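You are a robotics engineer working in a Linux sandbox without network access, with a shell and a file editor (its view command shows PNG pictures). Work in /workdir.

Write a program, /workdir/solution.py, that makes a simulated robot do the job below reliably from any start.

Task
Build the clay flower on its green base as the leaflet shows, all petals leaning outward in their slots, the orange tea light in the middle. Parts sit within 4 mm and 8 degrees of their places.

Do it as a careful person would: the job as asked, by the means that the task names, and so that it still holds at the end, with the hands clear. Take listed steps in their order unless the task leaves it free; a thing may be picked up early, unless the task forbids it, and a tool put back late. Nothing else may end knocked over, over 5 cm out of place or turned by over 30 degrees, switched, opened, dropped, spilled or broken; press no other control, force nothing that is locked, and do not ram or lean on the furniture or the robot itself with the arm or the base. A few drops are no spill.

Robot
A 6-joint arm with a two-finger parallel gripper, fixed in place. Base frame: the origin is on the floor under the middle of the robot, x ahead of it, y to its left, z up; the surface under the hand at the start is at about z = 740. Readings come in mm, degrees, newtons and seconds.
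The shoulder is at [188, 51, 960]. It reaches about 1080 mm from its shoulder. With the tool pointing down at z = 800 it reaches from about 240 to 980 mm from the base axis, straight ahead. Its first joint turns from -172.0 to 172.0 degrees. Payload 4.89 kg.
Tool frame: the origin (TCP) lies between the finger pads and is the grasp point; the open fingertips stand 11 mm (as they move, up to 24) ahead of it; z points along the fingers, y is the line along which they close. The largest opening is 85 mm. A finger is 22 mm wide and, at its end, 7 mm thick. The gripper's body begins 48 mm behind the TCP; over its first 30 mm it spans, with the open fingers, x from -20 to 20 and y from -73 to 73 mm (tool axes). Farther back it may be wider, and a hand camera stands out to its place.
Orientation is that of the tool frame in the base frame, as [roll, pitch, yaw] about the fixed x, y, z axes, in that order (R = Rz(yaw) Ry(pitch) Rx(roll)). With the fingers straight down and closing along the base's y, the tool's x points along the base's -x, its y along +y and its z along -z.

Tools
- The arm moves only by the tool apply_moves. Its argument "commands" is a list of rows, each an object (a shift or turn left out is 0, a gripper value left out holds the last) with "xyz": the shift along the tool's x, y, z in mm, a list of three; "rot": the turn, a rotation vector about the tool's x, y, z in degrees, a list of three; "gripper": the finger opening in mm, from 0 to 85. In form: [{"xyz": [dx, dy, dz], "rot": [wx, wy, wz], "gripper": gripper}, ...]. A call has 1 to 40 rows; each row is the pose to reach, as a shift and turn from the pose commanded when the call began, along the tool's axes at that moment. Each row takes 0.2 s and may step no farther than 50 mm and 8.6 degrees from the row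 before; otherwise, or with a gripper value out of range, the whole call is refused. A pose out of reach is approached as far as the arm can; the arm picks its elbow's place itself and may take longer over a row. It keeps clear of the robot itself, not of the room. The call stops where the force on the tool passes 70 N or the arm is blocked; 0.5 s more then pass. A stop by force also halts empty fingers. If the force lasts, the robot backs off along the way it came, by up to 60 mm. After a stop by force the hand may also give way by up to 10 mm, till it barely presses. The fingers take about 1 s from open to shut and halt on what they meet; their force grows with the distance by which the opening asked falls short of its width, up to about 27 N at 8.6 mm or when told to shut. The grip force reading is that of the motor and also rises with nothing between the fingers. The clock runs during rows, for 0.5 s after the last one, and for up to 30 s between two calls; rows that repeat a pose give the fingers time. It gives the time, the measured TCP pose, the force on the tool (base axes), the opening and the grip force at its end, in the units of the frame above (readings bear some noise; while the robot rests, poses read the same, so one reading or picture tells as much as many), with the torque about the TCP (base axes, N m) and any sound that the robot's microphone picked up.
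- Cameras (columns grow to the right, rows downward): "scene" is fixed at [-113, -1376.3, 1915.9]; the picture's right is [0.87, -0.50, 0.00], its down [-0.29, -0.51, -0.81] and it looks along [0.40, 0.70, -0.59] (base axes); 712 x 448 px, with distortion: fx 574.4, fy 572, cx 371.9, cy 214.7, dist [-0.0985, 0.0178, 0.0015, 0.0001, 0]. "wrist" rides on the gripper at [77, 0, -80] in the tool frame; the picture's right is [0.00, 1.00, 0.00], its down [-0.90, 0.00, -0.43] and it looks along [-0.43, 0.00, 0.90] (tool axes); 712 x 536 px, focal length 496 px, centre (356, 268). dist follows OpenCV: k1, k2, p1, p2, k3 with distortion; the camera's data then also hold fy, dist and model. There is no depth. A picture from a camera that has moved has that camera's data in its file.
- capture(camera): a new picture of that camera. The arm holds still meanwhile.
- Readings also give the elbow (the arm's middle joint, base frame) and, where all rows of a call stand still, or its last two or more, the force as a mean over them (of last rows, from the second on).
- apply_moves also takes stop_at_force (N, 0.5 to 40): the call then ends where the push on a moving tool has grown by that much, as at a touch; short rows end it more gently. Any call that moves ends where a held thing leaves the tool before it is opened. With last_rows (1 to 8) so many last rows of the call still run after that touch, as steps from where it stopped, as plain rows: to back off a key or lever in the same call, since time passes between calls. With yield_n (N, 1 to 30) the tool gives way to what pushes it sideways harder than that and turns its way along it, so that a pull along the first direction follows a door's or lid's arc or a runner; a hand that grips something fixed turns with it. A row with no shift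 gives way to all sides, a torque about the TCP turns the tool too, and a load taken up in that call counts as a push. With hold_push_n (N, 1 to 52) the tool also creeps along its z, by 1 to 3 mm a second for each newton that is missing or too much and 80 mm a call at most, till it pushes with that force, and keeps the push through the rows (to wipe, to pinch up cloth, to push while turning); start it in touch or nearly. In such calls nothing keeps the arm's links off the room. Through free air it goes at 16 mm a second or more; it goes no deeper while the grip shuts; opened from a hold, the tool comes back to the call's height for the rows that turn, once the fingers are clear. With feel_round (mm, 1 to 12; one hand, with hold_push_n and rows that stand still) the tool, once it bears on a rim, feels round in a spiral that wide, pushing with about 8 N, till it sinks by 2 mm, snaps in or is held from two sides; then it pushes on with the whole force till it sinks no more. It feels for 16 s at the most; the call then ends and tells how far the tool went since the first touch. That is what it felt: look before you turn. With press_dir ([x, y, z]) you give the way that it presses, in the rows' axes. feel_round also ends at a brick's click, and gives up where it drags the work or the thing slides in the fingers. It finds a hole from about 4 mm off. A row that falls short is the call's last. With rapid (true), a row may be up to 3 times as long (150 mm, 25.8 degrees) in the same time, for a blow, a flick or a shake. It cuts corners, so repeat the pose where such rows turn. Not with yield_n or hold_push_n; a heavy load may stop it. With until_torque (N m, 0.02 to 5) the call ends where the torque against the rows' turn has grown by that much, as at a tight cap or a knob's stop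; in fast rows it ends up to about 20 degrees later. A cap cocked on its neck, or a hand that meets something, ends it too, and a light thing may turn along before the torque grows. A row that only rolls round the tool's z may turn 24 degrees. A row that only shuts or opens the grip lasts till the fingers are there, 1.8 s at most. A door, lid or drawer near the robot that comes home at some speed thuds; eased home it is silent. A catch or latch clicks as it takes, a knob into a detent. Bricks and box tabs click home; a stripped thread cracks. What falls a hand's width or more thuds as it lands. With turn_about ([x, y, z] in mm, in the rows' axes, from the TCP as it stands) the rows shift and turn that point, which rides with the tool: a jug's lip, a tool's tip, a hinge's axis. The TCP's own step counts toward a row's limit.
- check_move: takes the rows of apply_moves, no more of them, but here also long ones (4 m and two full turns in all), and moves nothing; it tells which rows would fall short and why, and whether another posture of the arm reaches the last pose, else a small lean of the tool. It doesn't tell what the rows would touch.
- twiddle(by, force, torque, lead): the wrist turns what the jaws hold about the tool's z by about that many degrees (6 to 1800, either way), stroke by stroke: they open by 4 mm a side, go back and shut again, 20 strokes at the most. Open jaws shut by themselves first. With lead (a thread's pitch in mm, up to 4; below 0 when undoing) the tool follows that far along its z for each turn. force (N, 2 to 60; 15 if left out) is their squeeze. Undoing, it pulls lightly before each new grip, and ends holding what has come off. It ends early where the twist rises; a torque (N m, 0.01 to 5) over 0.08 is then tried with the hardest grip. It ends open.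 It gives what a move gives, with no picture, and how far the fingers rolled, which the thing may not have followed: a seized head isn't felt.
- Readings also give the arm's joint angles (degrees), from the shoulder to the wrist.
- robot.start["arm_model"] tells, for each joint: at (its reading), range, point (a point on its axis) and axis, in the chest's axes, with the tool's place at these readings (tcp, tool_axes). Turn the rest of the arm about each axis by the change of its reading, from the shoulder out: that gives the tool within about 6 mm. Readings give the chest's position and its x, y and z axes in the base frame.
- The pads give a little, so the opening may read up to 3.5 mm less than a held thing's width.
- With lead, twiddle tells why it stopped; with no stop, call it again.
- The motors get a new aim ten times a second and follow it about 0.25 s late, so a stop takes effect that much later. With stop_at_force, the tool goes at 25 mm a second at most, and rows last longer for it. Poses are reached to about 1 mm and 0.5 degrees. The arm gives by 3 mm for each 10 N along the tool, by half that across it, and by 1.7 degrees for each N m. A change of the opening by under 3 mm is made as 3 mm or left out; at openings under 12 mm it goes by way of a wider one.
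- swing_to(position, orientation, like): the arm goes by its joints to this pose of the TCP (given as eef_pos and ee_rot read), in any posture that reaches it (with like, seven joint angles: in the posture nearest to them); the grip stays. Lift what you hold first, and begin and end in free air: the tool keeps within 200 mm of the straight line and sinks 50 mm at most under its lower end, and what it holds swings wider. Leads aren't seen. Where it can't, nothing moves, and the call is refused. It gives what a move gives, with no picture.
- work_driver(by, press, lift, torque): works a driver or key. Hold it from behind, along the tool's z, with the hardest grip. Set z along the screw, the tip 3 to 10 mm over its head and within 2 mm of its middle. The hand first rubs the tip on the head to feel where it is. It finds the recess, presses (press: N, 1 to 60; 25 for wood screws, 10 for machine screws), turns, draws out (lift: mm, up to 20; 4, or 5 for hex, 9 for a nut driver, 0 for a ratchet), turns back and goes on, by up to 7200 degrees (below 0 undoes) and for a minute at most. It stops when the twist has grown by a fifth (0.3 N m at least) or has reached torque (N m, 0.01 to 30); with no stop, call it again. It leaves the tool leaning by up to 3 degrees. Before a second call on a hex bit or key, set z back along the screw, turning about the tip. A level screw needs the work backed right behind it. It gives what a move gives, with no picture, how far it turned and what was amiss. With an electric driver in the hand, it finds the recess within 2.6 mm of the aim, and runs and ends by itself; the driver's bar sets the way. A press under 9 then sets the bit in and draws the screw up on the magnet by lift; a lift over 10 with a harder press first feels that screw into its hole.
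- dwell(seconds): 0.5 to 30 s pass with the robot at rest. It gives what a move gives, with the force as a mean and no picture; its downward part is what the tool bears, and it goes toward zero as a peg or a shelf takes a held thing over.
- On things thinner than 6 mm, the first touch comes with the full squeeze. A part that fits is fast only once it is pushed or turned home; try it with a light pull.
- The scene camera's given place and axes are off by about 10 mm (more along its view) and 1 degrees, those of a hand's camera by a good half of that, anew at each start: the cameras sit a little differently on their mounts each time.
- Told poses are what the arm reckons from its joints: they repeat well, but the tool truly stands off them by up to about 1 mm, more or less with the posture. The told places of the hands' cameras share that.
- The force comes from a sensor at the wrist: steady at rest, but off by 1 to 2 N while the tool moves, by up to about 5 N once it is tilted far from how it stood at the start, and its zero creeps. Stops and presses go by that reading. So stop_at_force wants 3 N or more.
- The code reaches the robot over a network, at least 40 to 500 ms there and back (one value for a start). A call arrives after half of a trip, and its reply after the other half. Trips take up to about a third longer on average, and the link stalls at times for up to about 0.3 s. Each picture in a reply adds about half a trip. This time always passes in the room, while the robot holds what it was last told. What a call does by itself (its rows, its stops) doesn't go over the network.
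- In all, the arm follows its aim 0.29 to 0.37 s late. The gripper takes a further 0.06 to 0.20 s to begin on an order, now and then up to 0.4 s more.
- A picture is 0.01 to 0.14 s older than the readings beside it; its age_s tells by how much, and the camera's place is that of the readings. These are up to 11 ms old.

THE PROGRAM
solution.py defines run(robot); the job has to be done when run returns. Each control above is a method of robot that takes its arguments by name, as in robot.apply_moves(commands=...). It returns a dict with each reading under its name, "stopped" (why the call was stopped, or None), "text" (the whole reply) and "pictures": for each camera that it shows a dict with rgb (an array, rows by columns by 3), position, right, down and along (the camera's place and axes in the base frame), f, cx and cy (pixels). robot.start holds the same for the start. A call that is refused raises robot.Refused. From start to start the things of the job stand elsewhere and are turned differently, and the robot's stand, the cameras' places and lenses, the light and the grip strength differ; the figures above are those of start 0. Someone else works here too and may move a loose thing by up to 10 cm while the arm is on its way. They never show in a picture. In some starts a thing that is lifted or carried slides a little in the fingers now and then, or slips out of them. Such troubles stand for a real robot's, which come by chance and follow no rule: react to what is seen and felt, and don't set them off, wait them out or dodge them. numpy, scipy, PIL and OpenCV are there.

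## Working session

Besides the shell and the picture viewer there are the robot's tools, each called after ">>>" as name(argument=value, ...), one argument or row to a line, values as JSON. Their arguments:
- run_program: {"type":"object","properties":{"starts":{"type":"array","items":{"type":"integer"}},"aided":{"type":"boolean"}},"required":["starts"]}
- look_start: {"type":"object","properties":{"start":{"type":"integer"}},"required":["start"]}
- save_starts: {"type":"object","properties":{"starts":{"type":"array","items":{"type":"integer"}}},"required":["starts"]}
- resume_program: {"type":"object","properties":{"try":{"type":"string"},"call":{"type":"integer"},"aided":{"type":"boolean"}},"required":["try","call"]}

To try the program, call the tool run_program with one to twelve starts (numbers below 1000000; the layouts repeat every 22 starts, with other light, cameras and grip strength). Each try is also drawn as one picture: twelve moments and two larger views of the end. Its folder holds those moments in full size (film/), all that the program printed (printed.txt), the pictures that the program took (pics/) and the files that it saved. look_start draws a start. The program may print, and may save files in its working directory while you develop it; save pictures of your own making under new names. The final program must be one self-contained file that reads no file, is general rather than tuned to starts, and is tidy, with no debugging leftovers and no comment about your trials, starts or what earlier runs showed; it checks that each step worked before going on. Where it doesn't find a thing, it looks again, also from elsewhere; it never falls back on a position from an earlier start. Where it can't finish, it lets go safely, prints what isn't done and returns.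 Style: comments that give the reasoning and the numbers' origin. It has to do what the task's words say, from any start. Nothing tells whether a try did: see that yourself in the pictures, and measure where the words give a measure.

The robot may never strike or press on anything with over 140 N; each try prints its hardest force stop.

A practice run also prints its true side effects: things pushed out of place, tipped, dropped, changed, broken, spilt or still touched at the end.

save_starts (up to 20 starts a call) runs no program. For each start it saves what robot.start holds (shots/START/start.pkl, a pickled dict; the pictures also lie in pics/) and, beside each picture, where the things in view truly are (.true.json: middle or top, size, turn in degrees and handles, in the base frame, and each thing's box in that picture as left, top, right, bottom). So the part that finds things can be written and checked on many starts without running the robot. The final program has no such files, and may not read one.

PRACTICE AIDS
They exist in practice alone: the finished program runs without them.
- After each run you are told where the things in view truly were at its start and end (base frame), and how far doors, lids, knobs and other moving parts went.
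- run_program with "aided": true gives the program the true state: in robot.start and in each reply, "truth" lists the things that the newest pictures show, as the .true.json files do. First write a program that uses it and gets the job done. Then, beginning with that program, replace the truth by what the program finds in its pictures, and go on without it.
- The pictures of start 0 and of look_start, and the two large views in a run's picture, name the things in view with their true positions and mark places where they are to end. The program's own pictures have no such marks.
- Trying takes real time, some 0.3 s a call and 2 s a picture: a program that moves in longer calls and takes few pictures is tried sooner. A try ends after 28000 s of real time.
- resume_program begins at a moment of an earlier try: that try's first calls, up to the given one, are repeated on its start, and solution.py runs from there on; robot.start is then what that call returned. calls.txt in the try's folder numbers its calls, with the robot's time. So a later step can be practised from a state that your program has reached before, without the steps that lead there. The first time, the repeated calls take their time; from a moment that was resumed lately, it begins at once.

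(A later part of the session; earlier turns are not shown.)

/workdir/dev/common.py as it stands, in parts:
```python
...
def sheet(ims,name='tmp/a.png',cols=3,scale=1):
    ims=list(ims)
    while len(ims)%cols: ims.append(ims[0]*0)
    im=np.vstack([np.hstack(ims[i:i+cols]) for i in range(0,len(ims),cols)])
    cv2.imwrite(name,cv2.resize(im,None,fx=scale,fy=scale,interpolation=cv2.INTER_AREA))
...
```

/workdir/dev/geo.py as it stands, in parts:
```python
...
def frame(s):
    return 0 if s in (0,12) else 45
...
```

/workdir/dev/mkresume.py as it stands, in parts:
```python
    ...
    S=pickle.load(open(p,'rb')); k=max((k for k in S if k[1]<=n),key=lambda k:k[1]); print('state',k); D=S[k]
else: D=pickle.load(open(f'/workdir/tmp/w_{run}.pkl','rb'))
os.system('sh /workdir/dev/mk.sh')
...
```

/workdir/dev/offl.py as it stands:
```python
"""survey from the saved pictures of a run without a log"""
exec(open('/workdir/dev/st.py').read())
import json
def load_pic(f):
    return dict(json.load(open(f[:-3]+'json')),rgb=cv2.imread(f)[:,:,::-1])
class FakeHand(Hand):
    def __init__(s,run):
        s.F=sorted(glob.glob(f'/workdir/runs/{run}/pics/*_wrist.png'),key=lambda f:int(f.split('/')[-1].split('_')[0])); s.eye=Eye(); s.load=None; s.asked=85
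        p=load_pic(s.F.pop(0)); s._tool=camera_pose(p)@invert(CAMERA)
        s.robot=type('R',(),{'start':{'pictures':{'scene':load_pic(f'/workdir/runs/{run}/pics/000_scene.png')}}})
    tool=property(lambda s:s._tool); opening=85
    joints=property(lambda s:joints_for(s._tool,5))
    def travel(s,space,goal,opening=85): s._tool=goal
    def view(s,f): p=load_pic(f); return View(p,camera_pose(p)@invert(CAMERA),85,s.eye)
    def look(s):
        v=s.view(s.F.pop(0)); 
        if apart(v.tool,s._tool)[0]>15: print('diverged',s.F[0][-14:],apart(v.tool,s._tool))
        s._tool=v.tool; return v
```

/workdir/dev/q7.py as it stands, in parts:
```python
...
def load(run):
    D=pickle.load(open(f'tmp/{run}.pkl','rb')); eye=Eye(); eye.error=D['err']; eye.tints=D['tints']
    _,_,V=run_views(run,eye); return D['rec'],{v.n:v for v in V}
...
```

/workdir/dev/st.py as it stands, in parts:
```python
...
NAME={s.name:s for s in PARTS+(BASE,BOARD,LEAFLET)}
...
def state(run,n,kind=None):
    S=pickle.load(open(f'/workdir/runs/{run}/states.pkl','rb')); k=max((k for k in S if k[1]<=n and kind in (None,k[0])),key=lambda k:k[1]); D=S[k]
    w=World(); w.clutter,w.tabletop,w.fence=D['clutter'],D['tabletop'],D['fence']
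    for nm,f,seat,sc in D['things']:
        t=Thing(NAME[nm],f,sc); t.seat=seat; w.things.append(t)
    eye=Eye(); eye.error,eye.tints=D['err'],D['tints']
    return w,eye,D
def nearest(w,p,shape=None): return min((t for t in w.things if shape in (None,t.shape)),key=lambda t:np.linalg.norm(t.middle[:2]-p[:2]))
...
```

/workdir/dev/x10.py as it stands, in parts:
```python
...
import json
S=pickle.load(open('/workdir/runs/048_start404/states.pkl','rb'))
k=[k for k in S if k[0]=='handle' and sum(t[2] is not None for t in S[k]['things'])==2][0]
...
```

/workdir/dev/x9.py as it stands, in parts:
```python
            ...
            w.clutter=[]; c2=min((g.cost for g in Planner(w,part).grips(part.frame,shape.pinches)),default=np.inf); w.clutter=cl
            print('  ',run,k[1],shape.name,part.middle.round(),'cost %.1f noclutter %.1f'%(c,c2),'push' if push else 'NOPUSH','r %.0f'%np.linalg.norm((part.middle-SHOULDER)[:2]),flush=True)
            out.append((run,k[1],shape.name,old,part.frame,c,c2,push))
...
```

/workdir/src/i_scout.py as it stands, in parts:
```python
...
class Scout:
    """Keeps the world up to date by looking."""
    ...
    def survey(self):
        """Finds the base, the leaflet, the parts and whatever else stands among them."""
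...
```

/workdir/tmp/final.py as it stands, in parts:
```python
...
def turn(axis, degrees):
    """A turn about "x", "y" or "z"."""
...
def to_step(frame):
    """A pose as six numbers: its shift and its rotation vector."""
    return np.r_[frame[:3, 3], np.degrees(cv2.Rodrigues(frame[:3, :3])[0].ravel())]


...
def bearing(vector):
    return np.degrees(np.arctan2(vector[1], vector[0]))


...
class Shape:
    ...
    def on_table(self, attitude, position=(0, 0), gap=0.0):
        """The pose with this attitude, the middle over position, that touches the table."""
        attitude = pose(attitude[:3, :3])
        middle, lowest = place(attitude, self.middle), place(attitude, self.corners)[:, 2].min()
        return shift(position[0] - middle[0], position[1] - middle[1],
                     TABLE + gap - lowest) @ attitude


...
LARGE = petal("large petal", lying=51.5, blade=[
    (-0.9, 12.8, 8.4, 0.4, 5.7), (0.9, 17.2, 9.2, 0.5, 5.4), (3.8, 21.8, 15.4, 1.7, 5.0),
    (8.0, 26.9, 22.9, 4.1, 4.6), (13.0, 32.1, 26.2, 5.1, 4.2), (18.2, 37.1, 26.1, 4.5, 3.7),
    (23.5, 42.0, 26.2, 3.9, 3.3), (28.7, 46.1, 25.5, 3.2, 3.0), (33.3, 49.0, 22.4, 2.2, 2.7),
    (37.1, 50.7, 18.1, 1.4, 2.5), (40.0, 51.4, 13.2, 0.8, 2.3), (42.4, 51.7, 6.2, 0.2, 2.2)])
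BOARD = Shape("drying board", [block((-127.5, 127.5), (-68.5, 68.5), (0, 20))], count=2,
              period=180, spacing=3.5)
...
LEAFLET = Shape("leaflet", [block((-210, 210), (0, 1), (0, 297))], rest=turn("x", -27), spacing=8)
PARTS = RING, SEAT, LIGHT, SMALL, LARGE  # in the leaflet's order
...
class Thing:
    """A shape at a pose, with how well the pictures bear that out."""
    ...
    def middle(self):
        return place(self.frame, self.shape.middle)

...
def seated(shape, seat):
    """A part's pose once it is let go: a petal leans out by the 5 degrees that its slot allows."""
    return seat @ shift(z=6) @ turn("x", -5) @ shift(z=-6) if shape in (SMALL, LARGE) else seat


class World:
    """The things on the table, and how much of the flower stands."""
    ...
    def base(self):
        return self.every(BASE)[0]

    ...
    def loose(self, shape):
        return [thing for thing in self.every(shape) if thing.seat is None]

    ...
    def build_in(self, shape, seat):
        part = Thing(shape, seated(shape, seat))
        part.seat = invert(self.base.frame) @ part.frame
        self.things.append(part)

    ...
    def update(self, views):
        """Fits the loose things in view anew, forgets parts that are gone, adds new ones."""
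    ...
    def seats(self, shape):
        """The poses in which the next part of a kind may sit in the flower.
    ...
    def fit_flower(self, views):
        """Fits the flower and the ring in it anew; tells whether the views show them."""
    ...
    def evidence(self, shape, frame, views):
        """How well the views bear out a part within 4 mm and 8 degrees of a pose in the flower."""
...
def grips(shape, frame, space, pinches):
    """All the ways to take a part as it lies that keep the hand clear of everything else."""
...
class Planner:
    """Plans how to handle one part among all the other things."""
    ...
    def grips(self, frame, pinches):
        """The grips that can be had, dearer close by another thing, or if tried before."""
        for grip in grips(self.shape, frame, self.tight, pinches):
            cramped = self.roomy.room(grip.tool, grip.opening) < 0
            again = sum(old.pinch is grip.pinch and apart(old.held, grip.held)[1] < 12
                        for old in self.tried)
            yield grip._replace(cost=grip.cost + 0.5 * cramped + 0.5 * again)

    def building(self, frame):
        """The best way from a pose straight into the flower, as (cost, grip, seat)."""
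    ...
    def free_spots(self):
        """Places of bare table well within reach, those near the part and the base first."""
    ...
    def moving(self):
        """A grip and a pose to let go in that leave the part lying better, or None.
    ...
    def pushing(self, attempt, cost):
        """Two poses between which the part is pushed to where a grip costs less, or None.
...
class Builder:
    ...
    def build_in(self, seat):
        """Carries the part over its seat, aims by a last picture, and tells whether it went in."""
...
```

```bash
cd /workdir && cat dev/common.py | head -60; cat dev/st.py; cat > dev/x14.py <<'EOF'
exec(open('/workdir/dev/offl.py').read())
run='051_start426'
h=FakeHand(run); w=World(); sc=Scout(h,w); sc.survey()
for t in w.things: print(t.shape.name,t.middle.round(),round(t.score,2), round(bearing(t.frame[:3,0])))
print([ (c.mean(0).round(), c[:,2].max()) for c in w.clutter]); print(w.fence.round(2))
pickle.dump(dict(things=[(t.shape.name, t.frame.copy(), t.seat, t.score) for t in w.things], clutter=list(w.clutter), tabletop=w.tabletop, fence=w.fence, err=h.eye.error, tints=h.eye.tints, cells=sc.cells, asked=85),open('tmp/w_%s.pkl'%run,'wb'))
F=sorted(glob.glob(f'/workdir/runs/{run}/pics/*_wrist.png'),key=lambda f:int(f.split('/')[-1].split('_')[0]))
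print([f.split('/')[-1][:3] for f in F[-36:]])
sheet([cv2.resize(cv2.imread(f),None,fx=.45,fy=.45) for f in F[-35:-15]],cols=5)
EOF
python dev/x14.py
```

```text
import glob,pickle,time,sys,os
_src=''.join(open(f).read() for f in sorted(glob.glob('/workdir/src/*.py')))
open('/workdir/tmp/all.py','w').write(_src)
exec(compile(_src,'/workdir/tmp/all.py','exec'))
np.set_printoptions(suppress=True,linewidth=170,precision=2)
KIND={'clay flower base':BASE,'clay petal ring':RING,'clay candle seat':SEAT,'orange tea light':LIGHT,'small clay petal':SMALL,'large clay petal':LARGE,'flower leaflet':LEAFLET,'small petal drying board':BOARD,'large petal drying board':BOARD}
def true_pose(t):
    s=KIND[t['name']]; R=turn('z',t['yaw']+(36 if s is RING else 0))@turn('x',-t['tilt'])
    if s is LEAFLET: return s.on_table(turn('z',t['yaw'])@s.rest,np.array(t['centre'])-29*heading(t['yaw']+90))
    return shift(*(np.array(t['centre'])-place(R,s.middle)))@R
def draw(view,things,scale=1):
    im=view.rgb[:,:,::-1].copy()
    for s,f in things:
        p,n=visible_edges(s,f,view,True)
        for u in view.project(p): im[int(round(u[1])),int(round(u[0]))]=(255,255,0) if s is not SMALL else (255,0,0)
    return im
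def sheet(ims,name='tmp/a.png',cols=3,scale=1):
    ims=list(ims)
    while len(ims)%cols: ims.append(ims[0]*0)
    im=np.vstack([np.hstack(ims[i:i+cols]) for i in range(0,len(ims),cols)])
    cv2.imwrite(name,cv2.resize(im,None,fx=scale,fy=scale,interpolation=cv2.INTER_AREA))
PAL={BASE:(0,160,0),RING:(120,255,160),SEAT:(0,255,255),LIGHT:(0,100,255),BOARD:(30,80,140),LARGE:(255,0,255),LEAFLET:(255,120,0),SMALL:(255,255,255)}
def classes(v):
    im=np.zeros_like(v.rgb); im[v.mask('table')]=70
    for s,c in PAL.items(): im[v.mask(s)]=c
    im[~v.clear]=im[~v.clear]//3+np.uint8([0,0,60])
    return im
def load007(s):
    L=pickle.load(open(f'/workdir/runs/007_start{s}/log.pkl','rb')); eye=Eye()
    V=[(l['tag'],View(l['pic'],l['tool'],l['grip'],eye)) for l in L[1:]]
    sv=[v for t,v in V if t=='survey']; eye.tints=[v.tint() for v in sv]
    truth=list(L[0]['start']['truth'])
    for l in L[1:]:
        for t in l['truth']:
            if t['name'] in KIND and not any(u['name']==t['name'] and np.linalg.norm(np.subtract(u['centre'],t['centre']))<8 for u in truth): truth.append(t)
    return eye,V,sv,truth,L

def topmap(w,truth=()):
    im=np.zeros((1000,1000,3),np.uint8); P=lambda p:(np.clip((500-p[...,1]/2.4).astype(int),0,999),np.clip((870-p[...,0]/1.6).astype(int),0,999))
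    P=lambda p:(np.clip((750-p[...,0]/2).astype(int),0,999),np.clip((550-p[...,1]/2).astype(int),0,999))
    for c in w.clutter:
        for dx in (0,2):
            for dy in (0,2): im[P(c+(dx,dy,0))]=np.clip((c[:,2:]-740)*1.5+30,0,255)*[.3,.3,1]
    for t in w.things: im[P(place(t.frame,t.shape.skin))]=np.array(PAL[t.shape])*(1 if t.score>SURE else .4)
    cv2.circle(im,(550,720),40,(99,99,99),1)
    return im[50:900]

def dbg(*a): print(*a)
class Diverged(Exception): pass
class Replay:
    """Feeds a recorded run back; stops where the program asks for something else."""
    Refused=ValueError
    def __init__(s,run,strict=True,until=10**9):
        s.start,s.log=pickle.load(open(f'/workdir/runs/{run}/log.pkl','rb')); s.n=0; s.truth=s.start.get('truth') or []; s.strict=strict; s.until=until
    def _do(s,name,kw):
        if s.n>=min(len(s.log),s.until) or s.log[s.n][0]!=name: raise Diverged(s.n)
        _,k,r=s.log[s.n]
        if s.strict and name=='apply_moves' and np.abs(np.subtract(k['commands'][-1]['xyz'],kw['commands'][-1]['xyz'])).max()>8: raise Diverged(s.n)
        s.n+=1
        r=dict(r); r['pictures']={c:dict(v,rgb=cv2.imdecode(v['rgb'],1)) for c,v in r['pictures'].items()}
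exec(open('/workdir/dev/common.py').read())
NAME={s.name:s for s in PARTS+(BASE,BOARD,LEAFLET)}
def NOTE(*a): pass
def state(run,n,kind=None):
    S=pickle.load(open(f'/workdir/runs/{run}/states.pkl','rb')); k=max((k for k in S if k[1]<=n and kind in (None,k[0])),key=lambda k:k[1]); D=S[k]
    w=World(); w.clutter,w.tabletop,w.fence=D['clutter'],D['tabletop'],D['fence']
    for nm,f,seat,sc in D['things']:
        t=Thing(NAME[nm],f,sc); t.seat=seat; w.things.append(t)
    eye=Eye(); eye.error,eye.tints=D['err'],D['tints']
    return w,eye,D
def nearest(w,p,shape=None): return min((t for t in w.things if shape in (None,t.shape)),key=lambda t:np.linalg.norm(t.middle[:2]-p[:2]))
def crop(im,v,p,r=70,size=210):
    u=v.project(np.array(p,float)); r=r*v.scale(np.array(p,float))
    M=np.array([[size/2/r,0,size/2-u[0]*size/2/r],[0,size/2/r,size/2-u[1]*size/2/r]])
    return cv2.warpAffine(np.ascontiguousarray(im),M,(size,size))
base [366. 607. 757.] 1.0 27
leaflet [890. 409. 873.] 1.0 -91
drying board [683. 686. 750.] 0.99 89
drying board [663. 152. 750.] 0.72 90
ring [454. 357. 756.] 0.9 69
small petal [592. 370. 744.] 0.88 7
small petal [-65. 271. 760.] 0.41 126
small petal [533.  12. 744.] 0.95 133
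small petal [698. 371. 744.] 0.79 -55
small petal [741. 342. 744.] 0.9 166
small petal [787. 498. 744.] 0.5 -82
large petal [544. 522. 743.] 0.89 84
large petal [624. 429. 743.] 0.88 118
large petal [758. 650. 755.] 0.82 18
large petal [547. 747. 743.] 0.84 -76
large petal [566. 895. 743.] 0.86 7
candle seat [674. -80. 751.] 0.9 -50
tea light [873. 123. 747.] 0.81 1
tea light [903.  14. 760.] 0.54 91
[(array([790., 499., 774.]), np.float64(815.0)), (array([ 627., -325.,  773.]), np.float64(795.0)), (array([ 550., -288.,  775.]), np.float64(805.0)), (array([946.,  17., 812.]), np.float64(875.0)), (array([988., -82., 816.]), np.float64(895.0)), (array([ 972., -205.,  827.]), np.float64(895.0)), (array([ 974., -203.,  815.]), np.float64(895.0)), (array([989., -77., 815.]), np.float64(895.0)), (array([946.,  17., 813.]), np.float64(875.0)), (array([ 628., -321.,  776.]), np.float64(805.0)), (array([ 622., -397.,  773.]), np.float64(805.0)), (array([ 553., -286.,  780.]), np.float64(805.0)), (array([ 543., -357.,  774.]), np.float64(805.0)), (array([ 547., -429.,  776.]), np.float64(805.0)), (array([ 569., -570.,  821.]), np.float64(895.0))]
[[   -0.97     0.26  -425.01]
 [   -0.26    -0.97  -425.01]
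 [   -0.97    -0.26  -425.01]
 [   -0.71    -0.71  -425.01]
 [    0.26    -0.97  -425.01]
 [   -0.71     0.71  -425.01]
 [   -0.69     0.72  -427.45]
 [    1.       0.06 -1037.63]
 [    0.99     0.13 -1039.26]
 [    0.94     0.35 -1130.73]
 [    0.97     0.26 -1094.76]
 [    0.71     0.71 -1243.35]
 [    0.28    -0.96  -427.71]
 [   -0.13     0.99  -987.4 ]
 [   -0.26     0.97  -888.5 ]
 [   -0.51     0.86  -661.73]
 [    0.05     1.   -1096.2 ]
 [    0.08     1.   -1113.04]
 [    0.26     0.97 -1182.31]
 [    0.26     0.97 -1182.14]
 [    0.52     0.85 -1234.52]
 [    0.55     0.83 -1234.09]
 [    0.97    -0.26  -965.63]
 [    0.71    -0.71  -692.38]
 [    0.73    -0.69  -704.36]
 [    0.72    -0.69  -702.09]
 [    0.47    -0.88  -553.53]
 [    0.38    -0.93  -492.13]
 [   -0.31     0.95  -850.93]
 [   -0.33     0.94  -827.25]
 [    0.78    -0.62  -765.93]
 [    0.84    -0.54  -830.64]
 [    0.94    -0.35  -932.75]
 [    0.9     -0.44  -886.45]
 [    0.56    -0.83  -609.12]
 [    0.65    -0.76  -658.3 ]
 [    1.      -0.04 -1025.99]
 [    0.99    -0.13 -1007.31]
 [    0.97    -0.25  -969.87]
 [    0.99    -0.15 -1003.32]
 [    1.      -0.02  -954.2 ]]
['393', '401', '409', '412', '417', '421', '424', '431', '440', '443', '447', '450', '453', '467', '470', '474', '482', '491', '493', '496', '499', '502', '516', '519', '522', '530', '538', '541', '544', '547', '550', '554', '556', '559', '562', '564']
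```

View /workdir/tmp/a.png

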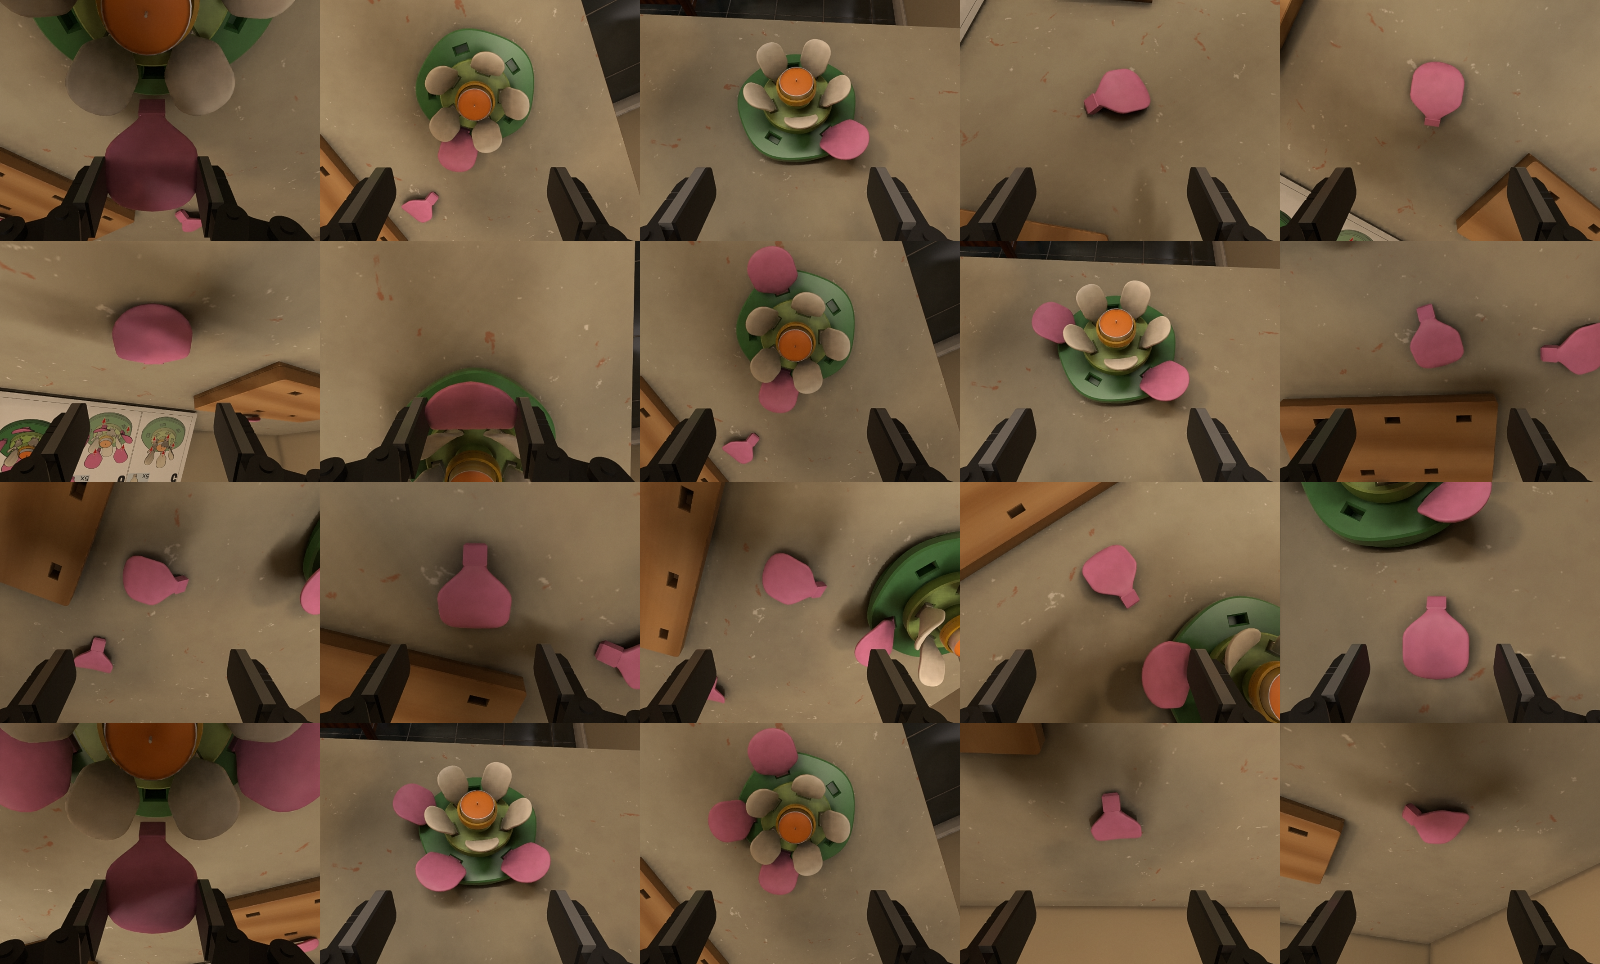

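```bash
cd /workdir && cat > dev/x15.py <<'EOF'
exec(open('/workdir/dev/offl.py').read())
run='051_start426'
F=sorted(glob.glob(f'/workdir/runs/{run}/pics/*_wrist.png'),key=lambda f:int(f.split('/')[-1].split('_')[0]))
sheet([cv2.resize(cv2.imread(f),None,fx=.5,fy=.5) for f in F[-16:]],cols=4)
EOF
python dev/x15.py
```

```text
(no output)
```

View /workdir/tmp/a.png

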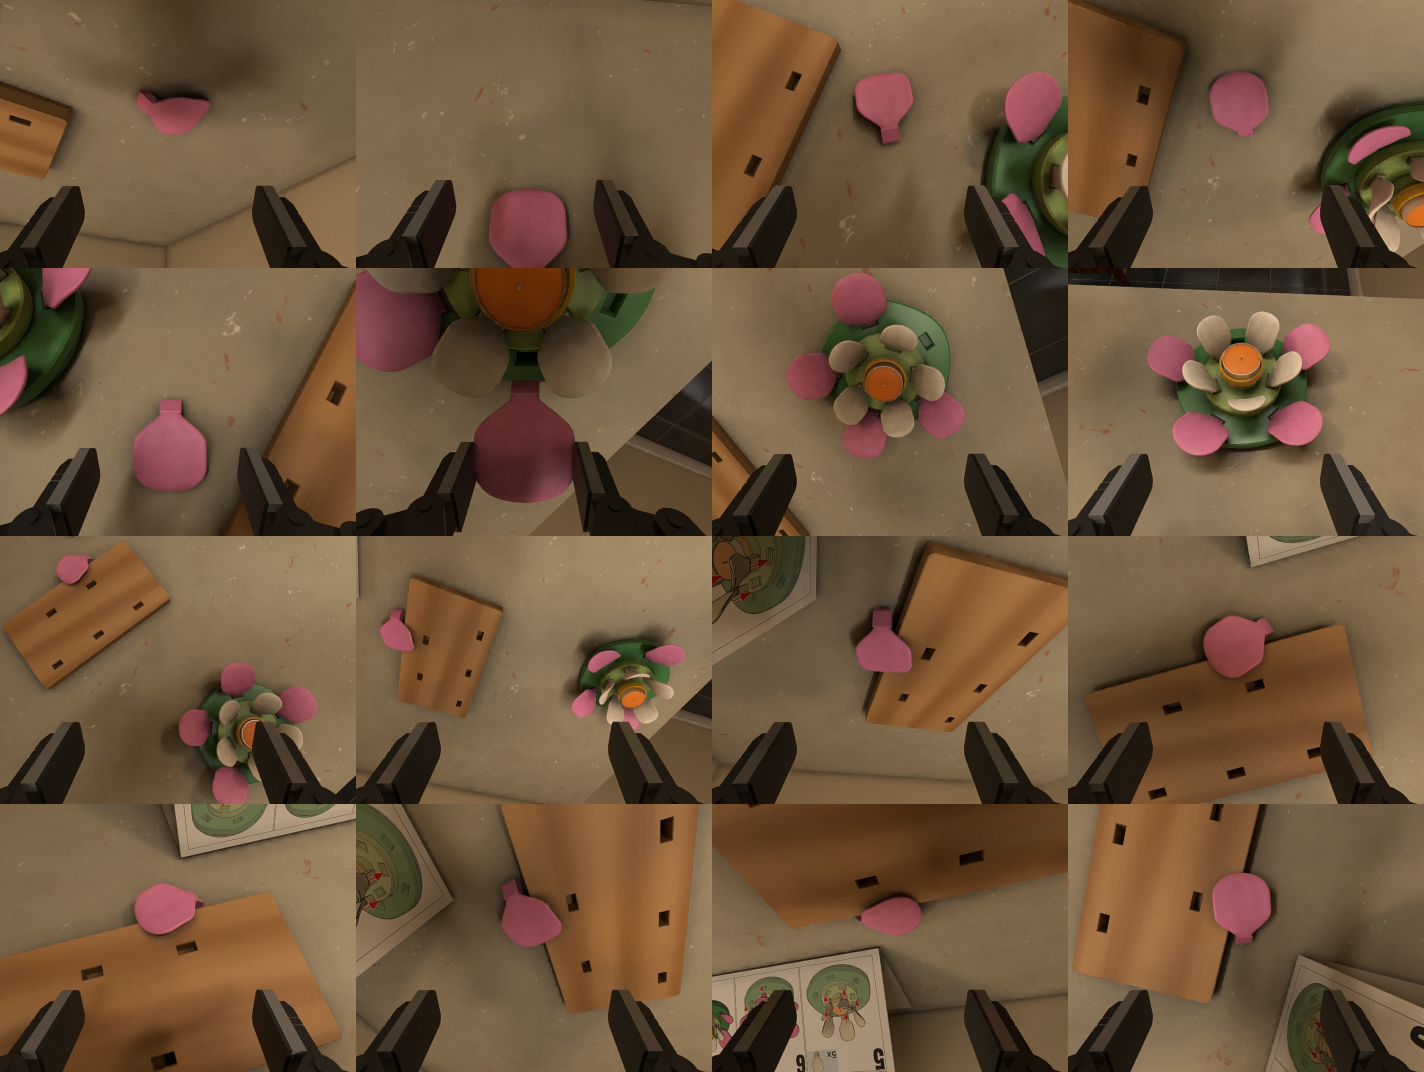

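```bash
cd /workdir && cat > dev/x16.py <<'EOF'
exec(open('/workdir/dev/offl.py').read())
run='051_start426'
D=pickle.load(open(f'tmp/w_{run}.pkl','rb'))
w=World(); w.clutter,w.tabletop,w.fence=D['clutter'],D['tabletop'],D['fence']
for nm,f,seat,sc in D['things']:
    t=Thing(NAME[nm],f,sc); t.seat=seat; w.things.append(t)
h=FakeHand(run); h.eye.error,h.eye.tints=D['err'],D['tints']
for sh in PARTS:
    w.things=[t for t in w.things if t.shape is not sh or (sh is LARGE and t.middle[0]>740)]
    for k in range(sh.count-(sh is LARGE)): w.build_in(sh,w.seats(sh)[0])
def rep(tag):
    print(tag,[(t.shape.name,t.middle.round(1),round(t.score,2)) for t in w.things if t.seat is None])
    if not w.loose(LARGE): return
    part=nearest(w,np.array([758,651,753.]),LARGE)
    P=Planner(w,part); G=list(P.grips(part.frame,LARGE.pinches)); print('  ',to_step(part.frame).round(1),len(G),min((g.cost for g in G),default=9),P.building(part.frame)[0], P.moving() is not None, P.pushing(0,np.inf) is not None)
rep('survey')
for ns in (547,550),(554,556),(559,562),(564,):
    pass
F=sorted(glob.glob(f'/workdir/runs/{run}/pics/*_wrist.png'),key=lambda f:int(f.split('/')[-1].split('_')[0]))[-8:]
for i in range(0,8,2):
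    V=[h.view(f) for f in F[i:i+2]]; w.update(V); rep(F[i][-14:])
w.clutter=[c for c in w.clutter if np.linalg.norm(c.mean(0)[:2]-(790,499))>30]; rep('noclutter')
w2,eye,D2=state('048_start404',10**6)
S=pickle.load(open('runs/048_start404/states.pkl','rb')); print(list(S))
for k,D2 in S.items():
    print(k,[(nm,to_step(f).round(1)) for nm,f,seat,sc in D2['things'] if nm=='large petal' and np.linalg.norm(f[:2,3]-(758,651))<50])
print([(nm,to_step(f).round(1)) for nm,f,seat,sc in D2['things'] if nm in('leaflet','drying board')]); print(D2['fence'][-1])
print([(t.shape.name,to_step(t.frame).round(1)) for t in w.things if t.shape in (LEAFLET,BOARD)])
EOF
python dev/x16.py
```

```text
Still running in the background as job /tmp/bash_jobs.1000/bcb14e6abed6 (pid 13352).
```

```bash
cd /workdir && cat src/b_arm.py src/c_shapes.py
```

```text
# ---------------------------------------------------------------- the arm

# Link sizes and joint ranges as in robot.start["arm_model"]; its third joint is fixed, and is
# left out here.
SHOULDER = np.array([60.0, 0.0, 960.0])
UPPER_ARM, FOREARM, WRIST_ASIDE, WRIST_AHEAD, HAND = 425.0, 392.2, 134.0, 100.0, 242.0
# The elbow keeps off both ends of its range, since stretched it is slow to follow and folded it
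# brings the wrist against the robot's own body. The fifth joint keeps off its singular ends.
# The first two keep the upper arm off the robot's mast, as found with check_move.
JOINT_LOW = np.array([-92.0, -14.0, 8.0, -60.0, 20.0, -174.3])
JOINT_HIGH = np.array([115.0, 105.0, 152.0, 265.0, 160.0, 174.3])
DOWN = turn("y", 180)  # fingers down, the camera on the side of -x
# The wrist camera in the tool frame and the largest opening, from the robot's description.
CAMERA = shift(77, 0, -80) @ turn("y", -25.5) @ turn("z", 90)
WIDE = 85


def arm_frames(q):
    """The frames of the elbow, the first wrist joint, the wrist's middle and the tool."""
    elbow = shift(*SHOULDER) @ turn("z", q[0]) @ turn("y", q[1]) @ shift(z=UPPER_ARM)
    first = elbow @ turn("y", q[2]) @ shift(z=FOREARM) @ turn("y", -q[3])
    middle = first @ shift(WRIST_AHEAD, WRIST_ASIDE) @ turn("x", 90 - q[4])
    return elbow, first, middle, middle @ shift(z=-HAND) @ turn("z", -q[5]) @ DOWN


def joints_for(tool, slack=0.0):
    """The joint angles for a tool pose in the posture that the arm starts in, or None."""
    wrist = tool[:3, 3] - HAND * tool[:3, 2] - SHOULDER
    radius = np.hypot(wrist[0], wrist[1])
    if radius < 2 * WRIST_ASIDE:  # too close by the robot's own column
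        return None
    swing = bearing(wrist) - np.degrees(np.arcsin(WRIST_ASIDE / radius))
    rest = turn("z", -swing) @ tool @ DOWN
    pitch = np.arctan2(rest[0, 2], rest[2, 2])
    ahead = np.sqrt(radius ** 2 - WRIST_ASIDE ** 2) - WRIST_AHEAD * np.cos(pitch)
    above = wrist[2] + WRIST_AHEAD * np.sin(pitch)
    cosine = (ahead ** 2 + above ** 2 - UPPER_ARM ** 2 - FOREARM ** 2) / (2 * UPPER_ARM * FOREARM)
    if abs(cosine) > 1:
        return None
    bend = np.arccos(cosine)
    lean = np.arctan2(ahead, above) - np.arctan2(FOREARM * np.sin(bend),
                                                 UPPER_ARM + FOREARM * cosine)
    q = np.r_[swing, np.degrees([lean, bend, lean + bend - pitch,
                                 np.arccos(np.clip(-rest[1, 2], -1, 1)),
                                 -np.arctan2(rest[1, 0], rest[1, 1])])]
    off_mast = q[1] - (q[0] - 110) / 3  # swung far to the left, the upper arm can't lean back
    margins = np.r_[q - JOINT_LOW, JOINT_HIGH - q, off_mast]
    return q if margins.min() >= -slack else None


def tool_pose(position, azimuth, tilt=0.0):
    """Fingers down, then swung by tilt toward the azimuth, with the camera behind them."""
    return shift(*position) @ turn("z", azimuth) @ turn("y", -tilt) @ DOWN


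def view_pose(target, distance, azimuth, slant):
    """The tool pose from which the camera sees a target, slanted from upright toward azimuth.

    The target is put 7 degrees off the picture's middle, away from the fingers.
    """
    camera = tool_pose(target, azimuth, slant) @ turn("z", 90) @ shift(z=-distance)
    return camera @ turn("x", -7) @ invert(CAMERA)


def outward(position):
    """The azimuth from the arm's first joint to a place."""
    return bearing(np.asarray(position)[:2] - SHOULDER[:2])


def line(a, b, step=45.0, swivel=8.0):
    """Rows from pose a to pose b; a row may step 50 mm and 8.6 degrees at most."""
    distance, angle = apart(a, b)
    count = max(1, int(np.ceil(max(distance / step, angle / swivel))))
    return [between(a, b, k / count) for k in range(1, count + 1)]


# ---------------------------------------------------------------- shapes
# All sizes of things were measured in close pictures from the wrist camera. A thing's frame
# has its origin in the middle of its underside, as it sits in the finished flower.

def block(xs, ys, zs):
    """The corners of a box, or the points of a grid."""
    return np.array(list(itertools.product(xs, ys, zs)), float)


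def disc(*levels, lobes=0.0):
    """A round body from (radius, height) pairs, with five lobes if asked, one of them at +y."""
    angle = np.radians(np.arange(0, 360, 6))
    way = np.c_[-np.sin(angle), np.cos(angle), 0 * angle]
    return np.vstack([way * (radius + lobes * np.cos(5 * angle))[:, None] + height * UP
                      for radius, height in levels])


def skin(pieces, spacing):
    """Points all over the faces of convex pieces."""
    points = []
    for piece in pieces:
        for a, b, c in piece[ConvexHull(piece, qhull_options="QJ").simplices]:
            count = int(np.linalg.norm([a - b, b - c, c - a], axis=1).max() / spacing) + 2
            i, j = np.tril_indices(count)
            points.append(a + (np.outer(i, b - a) + np.outer(j, c - b)) / (count - 1))
    points = np.vstack(points)
    return points[np.unique(np.round(points / spacing * 1.5), axis=0, return_index=True)[1]]


def slot_frames(radius, height):
    """Five poses round a middle, each with its y outward."""
    return [turn("z", 72 * k) @ shift(0, radius, height) for k in range(5)]


def slot_edges(slots):
    """Points on the upper and lower edges of the slots' chamfers, and their ways outward."""
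    points, ways = [], []
    for slot in slots:
        for half_x, half_y, depth in (9.85, 5.85, 0.0), (8.35, 4.35, -1.5):
            for side in -1, 1:
                edge = [(x, side * half_y, depth) for x in np.linspace(-7, 7, 7)]
                edge += [(side * half_x, y, depth) for y in np.linspace(-3, 3, 4)]
                points.append(place(slot, edge))
                ways += [side * slot[:3, 1]] * 7 + [side * slot[:3, 0]] * 4
    return (np.vstack(points), np.array(ways)) if slots else None


# Two opposite points of a part, how far the fingertips may reach down past them, and a toll:
# 0 for a grip that is true enough to build with, more for one that only serves to move the part.
Pinch = collections.namedtuple("Pinch", "one other bite toll")


def diameters(radius, height, bite, toll=0.0):
    """Pinches across a round part."""
    return [Pinch(height * UP - radius * heading(angle), height * UP + radius * heading(angle),
                  bite, toll) for angle in range(0, 180, 15)]


class Shape:
    """A kind of thing, as a union of convex pieces."""

    def __init__(self, name, pieces, count=1, period=360, rest=np.eye(4), marks=None,
                 coloured=None, spacing=2.5):
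        self.name, self.count = name, count
        self.period = period  # the least turn about z that leaves it the same; 0 if round
        self.pieces = coloured or pieces  # what shows in the thing's colour
        self.corners = np.vstack(pieces)
        self.body, self.spacing = pieces, spacing
        self.middle = (self.corners.min(0) + self.corners.max(0)) / 2
        if period < 360:
            self.middle[:2] = 0
        self.size = 2 * np.linalg.norm(self.corners - self.middle, axis=1).max()
        self.marks = marks  # edges within the outline
        self.rest = rest  # how it lies on a bare table
        self.attitudes = [rest]  # how it is looked for
        self.pinches = []  # how it can be taken; the first is for building
        self.grain = UP  # the way that its sides run where the first pinch holds it

    def skin(self):
        return skin(self.body, self.spacing)

    def whole(self):
        """The same with all of its outline, whatever its colour, for fits by edges alone."""
        return Shape(self.name, self.body, marks=self.marks)

    def on_table(self, attitude, position=(0, 0), gap=0.0):
        """The pose with this attitude, the middle over position, that touches the table."""
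        attitude = pose(attitude[:3, :3])
        middle, lowest = place(attitude, self.middle), place(attitude, self.corners)[:, 2].min()
        return shift(position[0] - middle[0], position[1] - middle[1],
                     TABLE + gap - lowest) @ attitude


def petal(name, blade, lying):
    """A 16 x 8 mm tab along z, and a blade that curves out toward +y.

    Each row of blade is a cut across it: y and z of its middle, its half width, how far its
    edges are cupped inward, and its thickness. lying is the angle by which it tips to lie down.
    """
    blade = np.array(blade)
    along = unit(np.gradient(blade[:, :2], axis=0))
    halves = []
    for (y, z, half, cup, thick), (out, up) in zip(blade, along):
        x = np.array([0, half / 2, half - thick / 2, half - thick / 7, half])
        depth = thick / 2 * np.array([1, 1, 1, 0.7, 0])
        x, depth = np.r_[x, x[:-1]], np.r_[depth, -depth[:-1]]
        depth -= cup * (x / half) ** 2
        halves.append(np.c_[x, y + depth * up, z - depth * out])
    pieces = [np.vstack([block((-6.2, 6.2), (-2.2, 2.2), (0,)),
                         block((-8, 8), (-4, 4), (1.8, 17))])]
    pieces += [np.vstack(pair) * (side, 1, 1) for pair in zip(halves, halves[1:])
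               for side in (-1, 1)]
    shape = Shape(name, pieces, count=5, rest=turn("x", -lying), spacing=2.0)
    # It may also lie rolled over, or with either end up on something.
    shape.attitudes = [turn("x", raised) @ turn("y", rolled) @ shape.rest
                       for raised in (0, 20, -20) for rolled in range(0, 360, 30)]
    rim = np.array([half[4] for half in halves])
    # At the outer end of the blade's widest stretch, the fingers keep clear of its neighbours.
    widest, mirror = (rim[6] + rim[7]) / 2, np.array([-1, 1, 1])
    pairs = [(widest * mirror, widest, 0.0),  # across the blade, which leaves the tab free
             ((-8, 0, 9), (8, 0, 9), 0.5), ((0, -4, 9), (0, 4, 9), 0.7),  # the tab, both ways
             ((0, 0, 0), rim[-1] * (0, 1, 1), 1.0)]  # from end to end
    for side in 1, mirror:  # aslant, from the tab to the rim (apt to slip), and by the faces
        pairs += [(rim[4] * mirror * side, rim[8] * side, 1.0),
                  (mirror * side * (7, 0, 1), rim[9] * side, 3.0),
                  (halves[5][1] * side, halves[5][6] * side, 1.2)]
    shape.pinches = [Pinch(np.array(a), np.array(b), 10, toll) for a, b, toll in pairs]
    shape.grain = unit((rim[7] - rim[4]) * (0, 1, 1))
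    return shape


BASE = Shape("base", [disc((79, 0), (80, 2), (80, 19), (78, 21), lobes=2),
                      disc((11, 21), (11, 33))],
             period=72, marks=slot_edges(slot_frames(59, 21)))
RING = Shape("ring", [disc((44.5, 0), (45.5, 1), (45.5, 14), (44.5, 15)),
                      disc((17.7, 15), (17.7, 31))],
             period=72, marks=slot_edges(slot_frames(34, 15)))
SEAT = Shape("candle seat", [disc((9, 0), (10, 1), (10, 10)),
                             disc((22.5, 10), (23.5, 11), (23.5, 21), (22.7, 22))], period=0)
LIGHT = Shape("tea light", [disc((19, 0), (19, 15))], period=0,
              coloured=[disc((18.4, 14.2), (18.4, 14.6))])
# Upside down, the tea light shows nothing but the pale metal bottom of its cup.
CUP = Shape("cup", LIGHT.body, period=0, coloured=[disc((18.6, 0), (18.6, 0.4))])
# A round part may come to lie tipped if it slips from the fingers.
RING.attitudes = [turn("x", tipped) for tipped in (0, 15, 30)]
SEAT.attitudes = [turn("x", tipped) for tipped in (0, 20, 40, 65, 90, 180)]
LIGHT.attitudes = [turn("x", tipped) for tipped in (0, 20, 40, 65)]
# The bites keep the fingertips 1.5 mm or more over the ring's disc and the seat's rim.
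RING.pinches = diameters(17.7, 27, 10)
SEAT.pinches = diameters(23.5, 20, 9) + diameters(10, 3, 10, toll=0.5)
LIGHT.pinches = diameters(19, 14, 6) + diameters(19, 4, 8, toll=0.5)
SMALL = petal("small petal", lying=72, blade=[
    (-0.2, 16.1, 8.0, 0.4, 5.5), (0.2, 20.1, 9.0, 0.7, 5.4), (1.0, 24.6, 11.3, 1.2, 5.2),
    (2.4, 30.0, 14.8, 2.1, 4.9), (4.1, 35.7, 17.7, 2.8, 4.7), (6.3, 41.4, 18.1, 2.5, 4.4),
    (8.8, 46.8, 18.1, 2.2, 4.2), (11.7, 51.5, 18.0, 2.1, 3.9), (14.7, 55.0, 16.8, 1.9, 3.8),
    (17.4, 57.2, 14.1, 1.6, 3.6), (19.6, 58.5, 10.8, 1.0, 3.5), (21.4, 59.3, 5.0, 0.3, 3.4)])
LARGE = petal("large petal", lying=51.5, blade=[
    (-0.9, 12.8, 8.4, 0.4, 5.7), (0.9, 17.2, 9.2, 0.5, 5.4), (3.8, 21.8, 15.4, 1.7, 5.0),
    (8.0, 26.9, 22.9, 4.1, 4.6), (13.0, 32.1, 26.2, 5.1, 4.2), (18.2, 37.1, 26.1, 4.5, 3.7),
    (23.5, 42.0, 26.2, 3.9, 3.3), (28.7, 46.1, 25.5, 3.2, 3.0), (33.3, 49.0, 22.4, 2.2, 2.7),
    (37.1, 50.7, 18.1, 1.4, 2.5), (40.0, 51.4, 13.2, 0.8, 2.3), (42.4, 51.7, 6.2, 0.2, 2.2)])
BOARD = Shape("drying board", [block((-127.5, 127.5), (-68.5, 68.5), (0, 20))], count=2,
              period=180, spacing=3.5)
# An A3 sheet that stands on its long edge and leans back toward +y.
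LEAFLET = Shape("leaflet", [block((-210, 210), (0, 1), (0, 297))], rest=turn("x", -27), spacing=8)
PARTS = RING, SEAT, LIGHT, SMALL, LARGE  # in the leaflet's order


def fingertip(opening):
    """How far the fingertips stand ahead of the TCP; they swing on links 57 mm long."""
    return 24 - 57 + np.sqrt(57 ** 2 - (opening / 2 - 6.2) ** 2)


def finger_pieces(opening):
    """The two fingers in the tool frame: each a pad, a thicker root, a knuckle and links."""
    half, tip = opening / 2, fingertip(opening)
    finger = [block((-11, 11), (half, half + 7.5), (tip - 38, tip)),
              np.vstack([block((-8, 8), (half + 7, half + 9), (tip - 38, tip - 10)),
                         block((-8, 8), (half + 14.5,), (tip - 38, tip - 20))]),
              block((-14, 14), (half + 2, half + 31), (tip - 58, tip - 38)),
              block((-20, 20), (half / 2, 60 + half * 0.31), (-60, tip - 54))]
    return [piece * (1, side, 1) for piece in finger for side in (-1, 1)]
```

```bash
sleep 20; cat /tmp/bash_jobs.1000/bcb14e6abed6/stdout /tmp/bash_jobs.1000/bcb14e6abed6/stderr; ps aux --sort=-%cpu | head -5; free -m
```

```text
USER       PID %CPU %MEM    VSZ   RSS TTY      STAT START   TIME COMMAND
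root         1  0.5  0.3  66548 14364 ?        S<Ll 02:10   5:14 /process_api --firecracker-init --addr 0.0.0.0:2024 --max-ws-buffer-size 32768 --block-local-connections --log-vsock-port 5002 --control-vsock-port 5001 --listen-vsock-port 2024 --tcp-readiness-only --auth-required
root     11763  0.3  0.0      0     0 ?        I    15:31   0:30 [kdamond.0]
               total        used        free      shared  buff/cache   available
Mem:            3984         534        3266          13         428        3450
Swap:              0           0           0
```

```bash
cd /workdir && kill -INT 13355; sleep 3; cat /tmp/bash_jobs.1000/bcb14e6abed6/stdout /tmp/bash_jobs.1000/bcb14e6abed6/stderr | cut -c1-600
```

```text
survey [('base', array([365.7, 606.9, 756.5]), 1.0), ('leaflet', array([890. , 409.4, 872.5]), 1.0), ('drying board', array([683.4, 686.2, 750. ]), np.float64(0.99)), ('drying board', array([663.2, 152.3, 750. ]), np.float64(0.72)), ('large petal', array([757.6, 649.9, 754.7]), np.float64(0.82))]
   [765.8 619.8 744.4 -36.7   3.5  20.7] 35 1.5797611051604448 inf True True
/544_wrist.png [('base', array([365.7, 606.9, 756.5]), 1.0), ('leaflet', array([890. , 409.4, 872.5]), 1.0), ('drying board', array([683.6, 684.9, 750. ]), np.float64(0.68)), ('drying board', array([663.2, 152.3, 750. ]), np.float64(0.72)), ('large petal', array([758.3, 650.7, 753.6]), np.float64(0.84)), ('large petal', array([421.2, 654.9, 791. ]), np.float64(0.57)), ('large petal', array([430.8, 672.6, 779.8]), np.float64(0.49))]
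   [766.8 620.9 742.8 -35.9   3.4  21.5] 15 1.6925891922746996 inf False True
/550_wrist.png [('base', array([365.7, 606.9, 756.5]), 1.0), ('leaflet', array([890. , 409.4, 872.5]), 1.0), ('drying board', array([683.6, 684.9, 750. ]), np.float64(0.68)), ('drying board', array([663.2, 152.3, 750. ]), np.float64(0.72)), ('large petal', array([758.6, 650.7, 752.8]), np.float64(0.83)), ('large petal', array([421.2, 654.9, 791. ]), np.float64(0.57)), ('large petal', array([430.8, 672.6, 779.8]), np.float64(0.49))]
   [767.1 621.  741.7 -35.    1.9  20.6] 16 1.900677169186701 inf False True
/556_wrist.png [('base', array([365.7, 606.9, 756.5]), 1.0), ('leaflet', array([890. , 409.4, 872.5]), 1.0), ('drying board', array([684.3, 684.6, 750. ]), np.float64(0.78)), ('drying board', array([663.2, 152.3, 750. ]), np.float64(0.72)), ('large petal', array([758.8, 650.7, 753. ]), np.float64(0.84)), ('large petal', array([421.2, 654.9, 791. ]), np.float64(0.57)), ('large petal', array([430.8, 672.6, 779.8]), np.float64(0.49))]
   [767.  620.8 742.3 -35.8   2.5  20.2] 16 1.8873199553418465 inf False True
/562_wrist.png [('base', array([365.7, 606.9, 756.5]), 1.0), ('leaflet', array([890. , 409.4, 872.5]), 1.0), ('drying board', array([684.3, 684.6, 750. ]), np.float64(0.78)), ('drying board', array([663.2, 152.3, 750. ]), np.float64(0.72)), ('large petal', array([758.7, 650.2, 753.5]), np.float64(0.8)), ('large petal', array([421.2, 654.9, 791. ]), np.float64(0.57)), ('large petal', array([430.8, 672.6, 779.8]), np.float64(0.49))]
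   [767.  620.2 743.1 -36.5   2.4  20.3] 19 1.8502835654618393 inf False True
noclutter [('base', array([365.7, 606.9, 756.5]), 1.0), ('leaflet', array([890. , 409.4, 872.5]), 1.0), ('drying board', array([684.3, 684.6, 750. ]), np.float64(0.78)), ('drying board', array([663.2, 152.3, 750. ]), np.float64(0.72)), ('large petal', array([758.7, 650.2, 753.5]), np.float64(0.8)), ('large petal', array([421.2, 654.9, 791. ]), np.float64(0.57)), ('large petal', array([430.8, 672.6, 779.8]), np.float64(0.49))]
Traceback (most recent call last):
  File "/workdir/dev/x16.py", line 22, in <module>
    w.clutter=[c for c in w.clutter if np.linalg.norm(c.mean(0)[:2]-(790,499))>30]; rep('noclutter')
                                                                                    ~~~^^^^^^^^^^^^^
  File "/workdir/dev/x16.py", line 15, in rep
    P=Planner(w,part); G=list(P.grips(part.frame,LARGE.pinches)); print('  ',to_step(part.frame).round(1),len(G),min((g.cost for g in G),default=9),P.building(part.frame)[0], P.moving() is not None, P.pushing(0,np.inf) is not None)
                                                                                                                                                                               ~~~~~~~~^^
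  File "/workdir/tmp/all.py", line 1458, in moving
    tool = self.release(grip, attitude, height, spots)
  File "/workdir/tmp/all.py", line 1436, in release
    cost = self.building(self.shape.on_table(yaw @ self.shape.rest, spot))[0]
           ~~~~~~~~~~~~~^^^^^^^^^^^^^^^^^^^^^^^^^^^^^^^^^^^^^^^^^^^^^^^^^^
  File "/workdir/tmp/all.py", line 1404, in building
    for grip in sorted(self.grips(frame, pinches), key=lambda grip: grip.cost):
                ~~~~~~^^^^^^^^^^^^^^^^^^^^^^^^^^^^^^^^^^^^^^^^^^^^^^^^^^^^^^^^
  File "/workdir/tmp/all.py", line 1394, in grips
    for grip in grips(self.shape, frame, self.tight, pinches):
                ~~~~~^^^^^^^^^^^^^^^^^^^^^^^^^^^^^^^^^^^^^^^^
  File "/workdir/tmp/all.py", line 1345, in grips
    shut_room = space.room(tool, width)
  File "/workdir/tmp/all.py", line 1240, in room
    q = self.joints(tool)
  File "/workdir/tmp/all.py", line 1232, in joints
    return joints_for(tool) if np.all(self.fence @ np.r_[wrist[:2], 1] < 0) else None
                                                   ~~~~~^^^^^^^^^^^^^^
KeyboardInterrupt
```

```bash
cd /workdir && cat > dev/x16.py <<'EOF'
exec(open('/workdir/dev/offl.py').read())
run='051_start426'
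D=pickle.load(open(f'tmp/w_{run}.pkl','rb'))
w=World(); w.clutter,w.tabletop,w.fence=D['clutter'],D['tabletop'],D['fence']
for nm,f,seat,sc in D['things']:
    t=Thing(NAME[nm],f,sc); t.seat=seat; w.things.append(t)
h=FakeHand(run); h.eye.error,h.eye.tints=D['err'],D['tints']
F=sorted(glob.glob(f'/workdir/runs/{run}/pics/*_wrist.png'),key=lambda f:int(f.split('/')[-1].split('_')[0]))
for sh in PARTS:
    w.things=[t for t in w.things if t.shape is not sh or (sh is LARGE and t.middle[0]>740)]
    if sh is not LARGE:
        for k in range(sh.count): w.build_in(sh,w.seats(sh)[0])
V=[h.view(f) for f in F[-10:-8]]
print(w.fit_flower(V), w.base.middle)
for s in w.seats(LARGE):
    e=w.evidence(LARGE,seated(LARGE,s),V); print(s[:3,3],round(bearing(s[:3,1])),e)
    if e>.5: w.build_in(LARGE,s)
w.clutter=[c for c in w.clutter if np.linalg.norm(c.mean(0)[:2]-(790,499))>30]
def rep(tag):
    print(tag,[(t.shape.name,t.middle.round(1),round(float(t.score),2)) for t in w.things if t.seat is None],flush=True)
    part=nearest(w,np.array([758,651,753.]),LARGE)
    P=Planner(w,part); G=list(P.grips(part.frame,LARGE.pinches)); print('  ',to_step(part.frame).round(1),len(G),min((g.cost for g in G),default=9),P.building(part.frame)[0], P.pushing(0,np.inf) is not None,flush=True)
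    return P
for i in range(-8,0,2):
    V=[h.view(f) for f in F[i:][:2]]; w.update(V); P=rep(F[i][-14:])
sp=P.free_spots(); print(len(sp),sp[0])
for a in range(0,360,30): print(a,P.building(LARGE.on_table(turn('z',a)@LARGE.rest,sp[0]))[0],flush=True)
pickle.dump(dict(things=[(t.shape.name, t.frame.copy(), t.seat, t.score) for t in w.things], clutter=list(w.clutter), tabletop=w.tabletop, fence=w.fence, err=h.eye.error, tints=h.eye.tints, cells=D['cells'], asked=85),open('tmp/w_426end.pkl','wb'))
EOF
timeout 500 python -u dev/x16.py | cut -c1-700
```

```text
True [365.72 606.87 756.5 ]
[338.59 659.27 747.  ] 117 0.8612581869655503
[307.5  597.27 747.02] -171 0.0
[356.86 548.54 747.02] -99 0.8862638577229092
[418.45 580.42 747.  ] -27 0.9139979929406232
[407.17 648.86 746.98] 45 0.9143450819607193
/544_wrist.png [('base', array([365.7, 606.9, 756.5]), 1.0), ('leaflet', array([890. , 409.4, 872.5]), 1.0), ('drying board', array([683.6, 684.9, 750. ]), 0.68), ('drying board', array([663.2, 152.3, 750. ]), 0.72), ('large petal', array([758.3, 650.7, 753.6]), 0.84)]
   [766.8 620.9 742.8 -35.9   3.4  21.5] 16 1.6925891922746996 inf True
/550_wrist.png [('base', array([365.7, 606.9, 756.5]), 1.0), ('leaflet', array([890. , 409.4, 872.5]), 1.0), ('drying board', array([683.6, 684.9, 750. ]), 0.68), ('drying board', array([663.2, 152.3, 750. ]), 0.72), ('large petal', array([758.6, 650.7, 752.8]), 0.83)]
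   [767.1 621.  741.7 -35.    1.9  20.6] 16 1.900677169186701 inf True
/556_wrist.png [('base', array([365.7, 606.9, 756.5]), 1.0), ('leaflet', array([890. , 409.4, 872.5]), 1.0), ('drying board', array([684.3, 684.6, 750. ]), 0.78), ('drying board', array([663.2, 152.3, 750. ]), 0.72), ('large petal', array([758.8, 650.7, 753. ]), 0.84)]
   [767.  620.8 742.3 -35.8   2.5  20.2] 16 1.8873199553418465 inf True
/562_wrist.png [('base', array([365.7, 606.9, 756.5]), 1.0), ('leaflet', array([890. , 409.4, 872.5]), 1.0), ('drying board', array([684.3, 684.6, 750. ]), 0.78), ('drying board', array([663.2, 152.3, 750. ]), 0.72), ('large petal', array([758.7, 650.2, 753.5]), 0.8)]
   [767.  620.2 743.1 -36.5   2.4  20.3] 19 1.8502835654618393 inf True
156 [550. 625. 740.]
0 inf
30 1.6602587174701977
60 inf
90 inf
120 inf
150 1.9383523327119263
180 1.111879374022239
210 1.0267153453780802
240 0.9630278745275445
270 1.639431724028262
300 inf
330 inf
```

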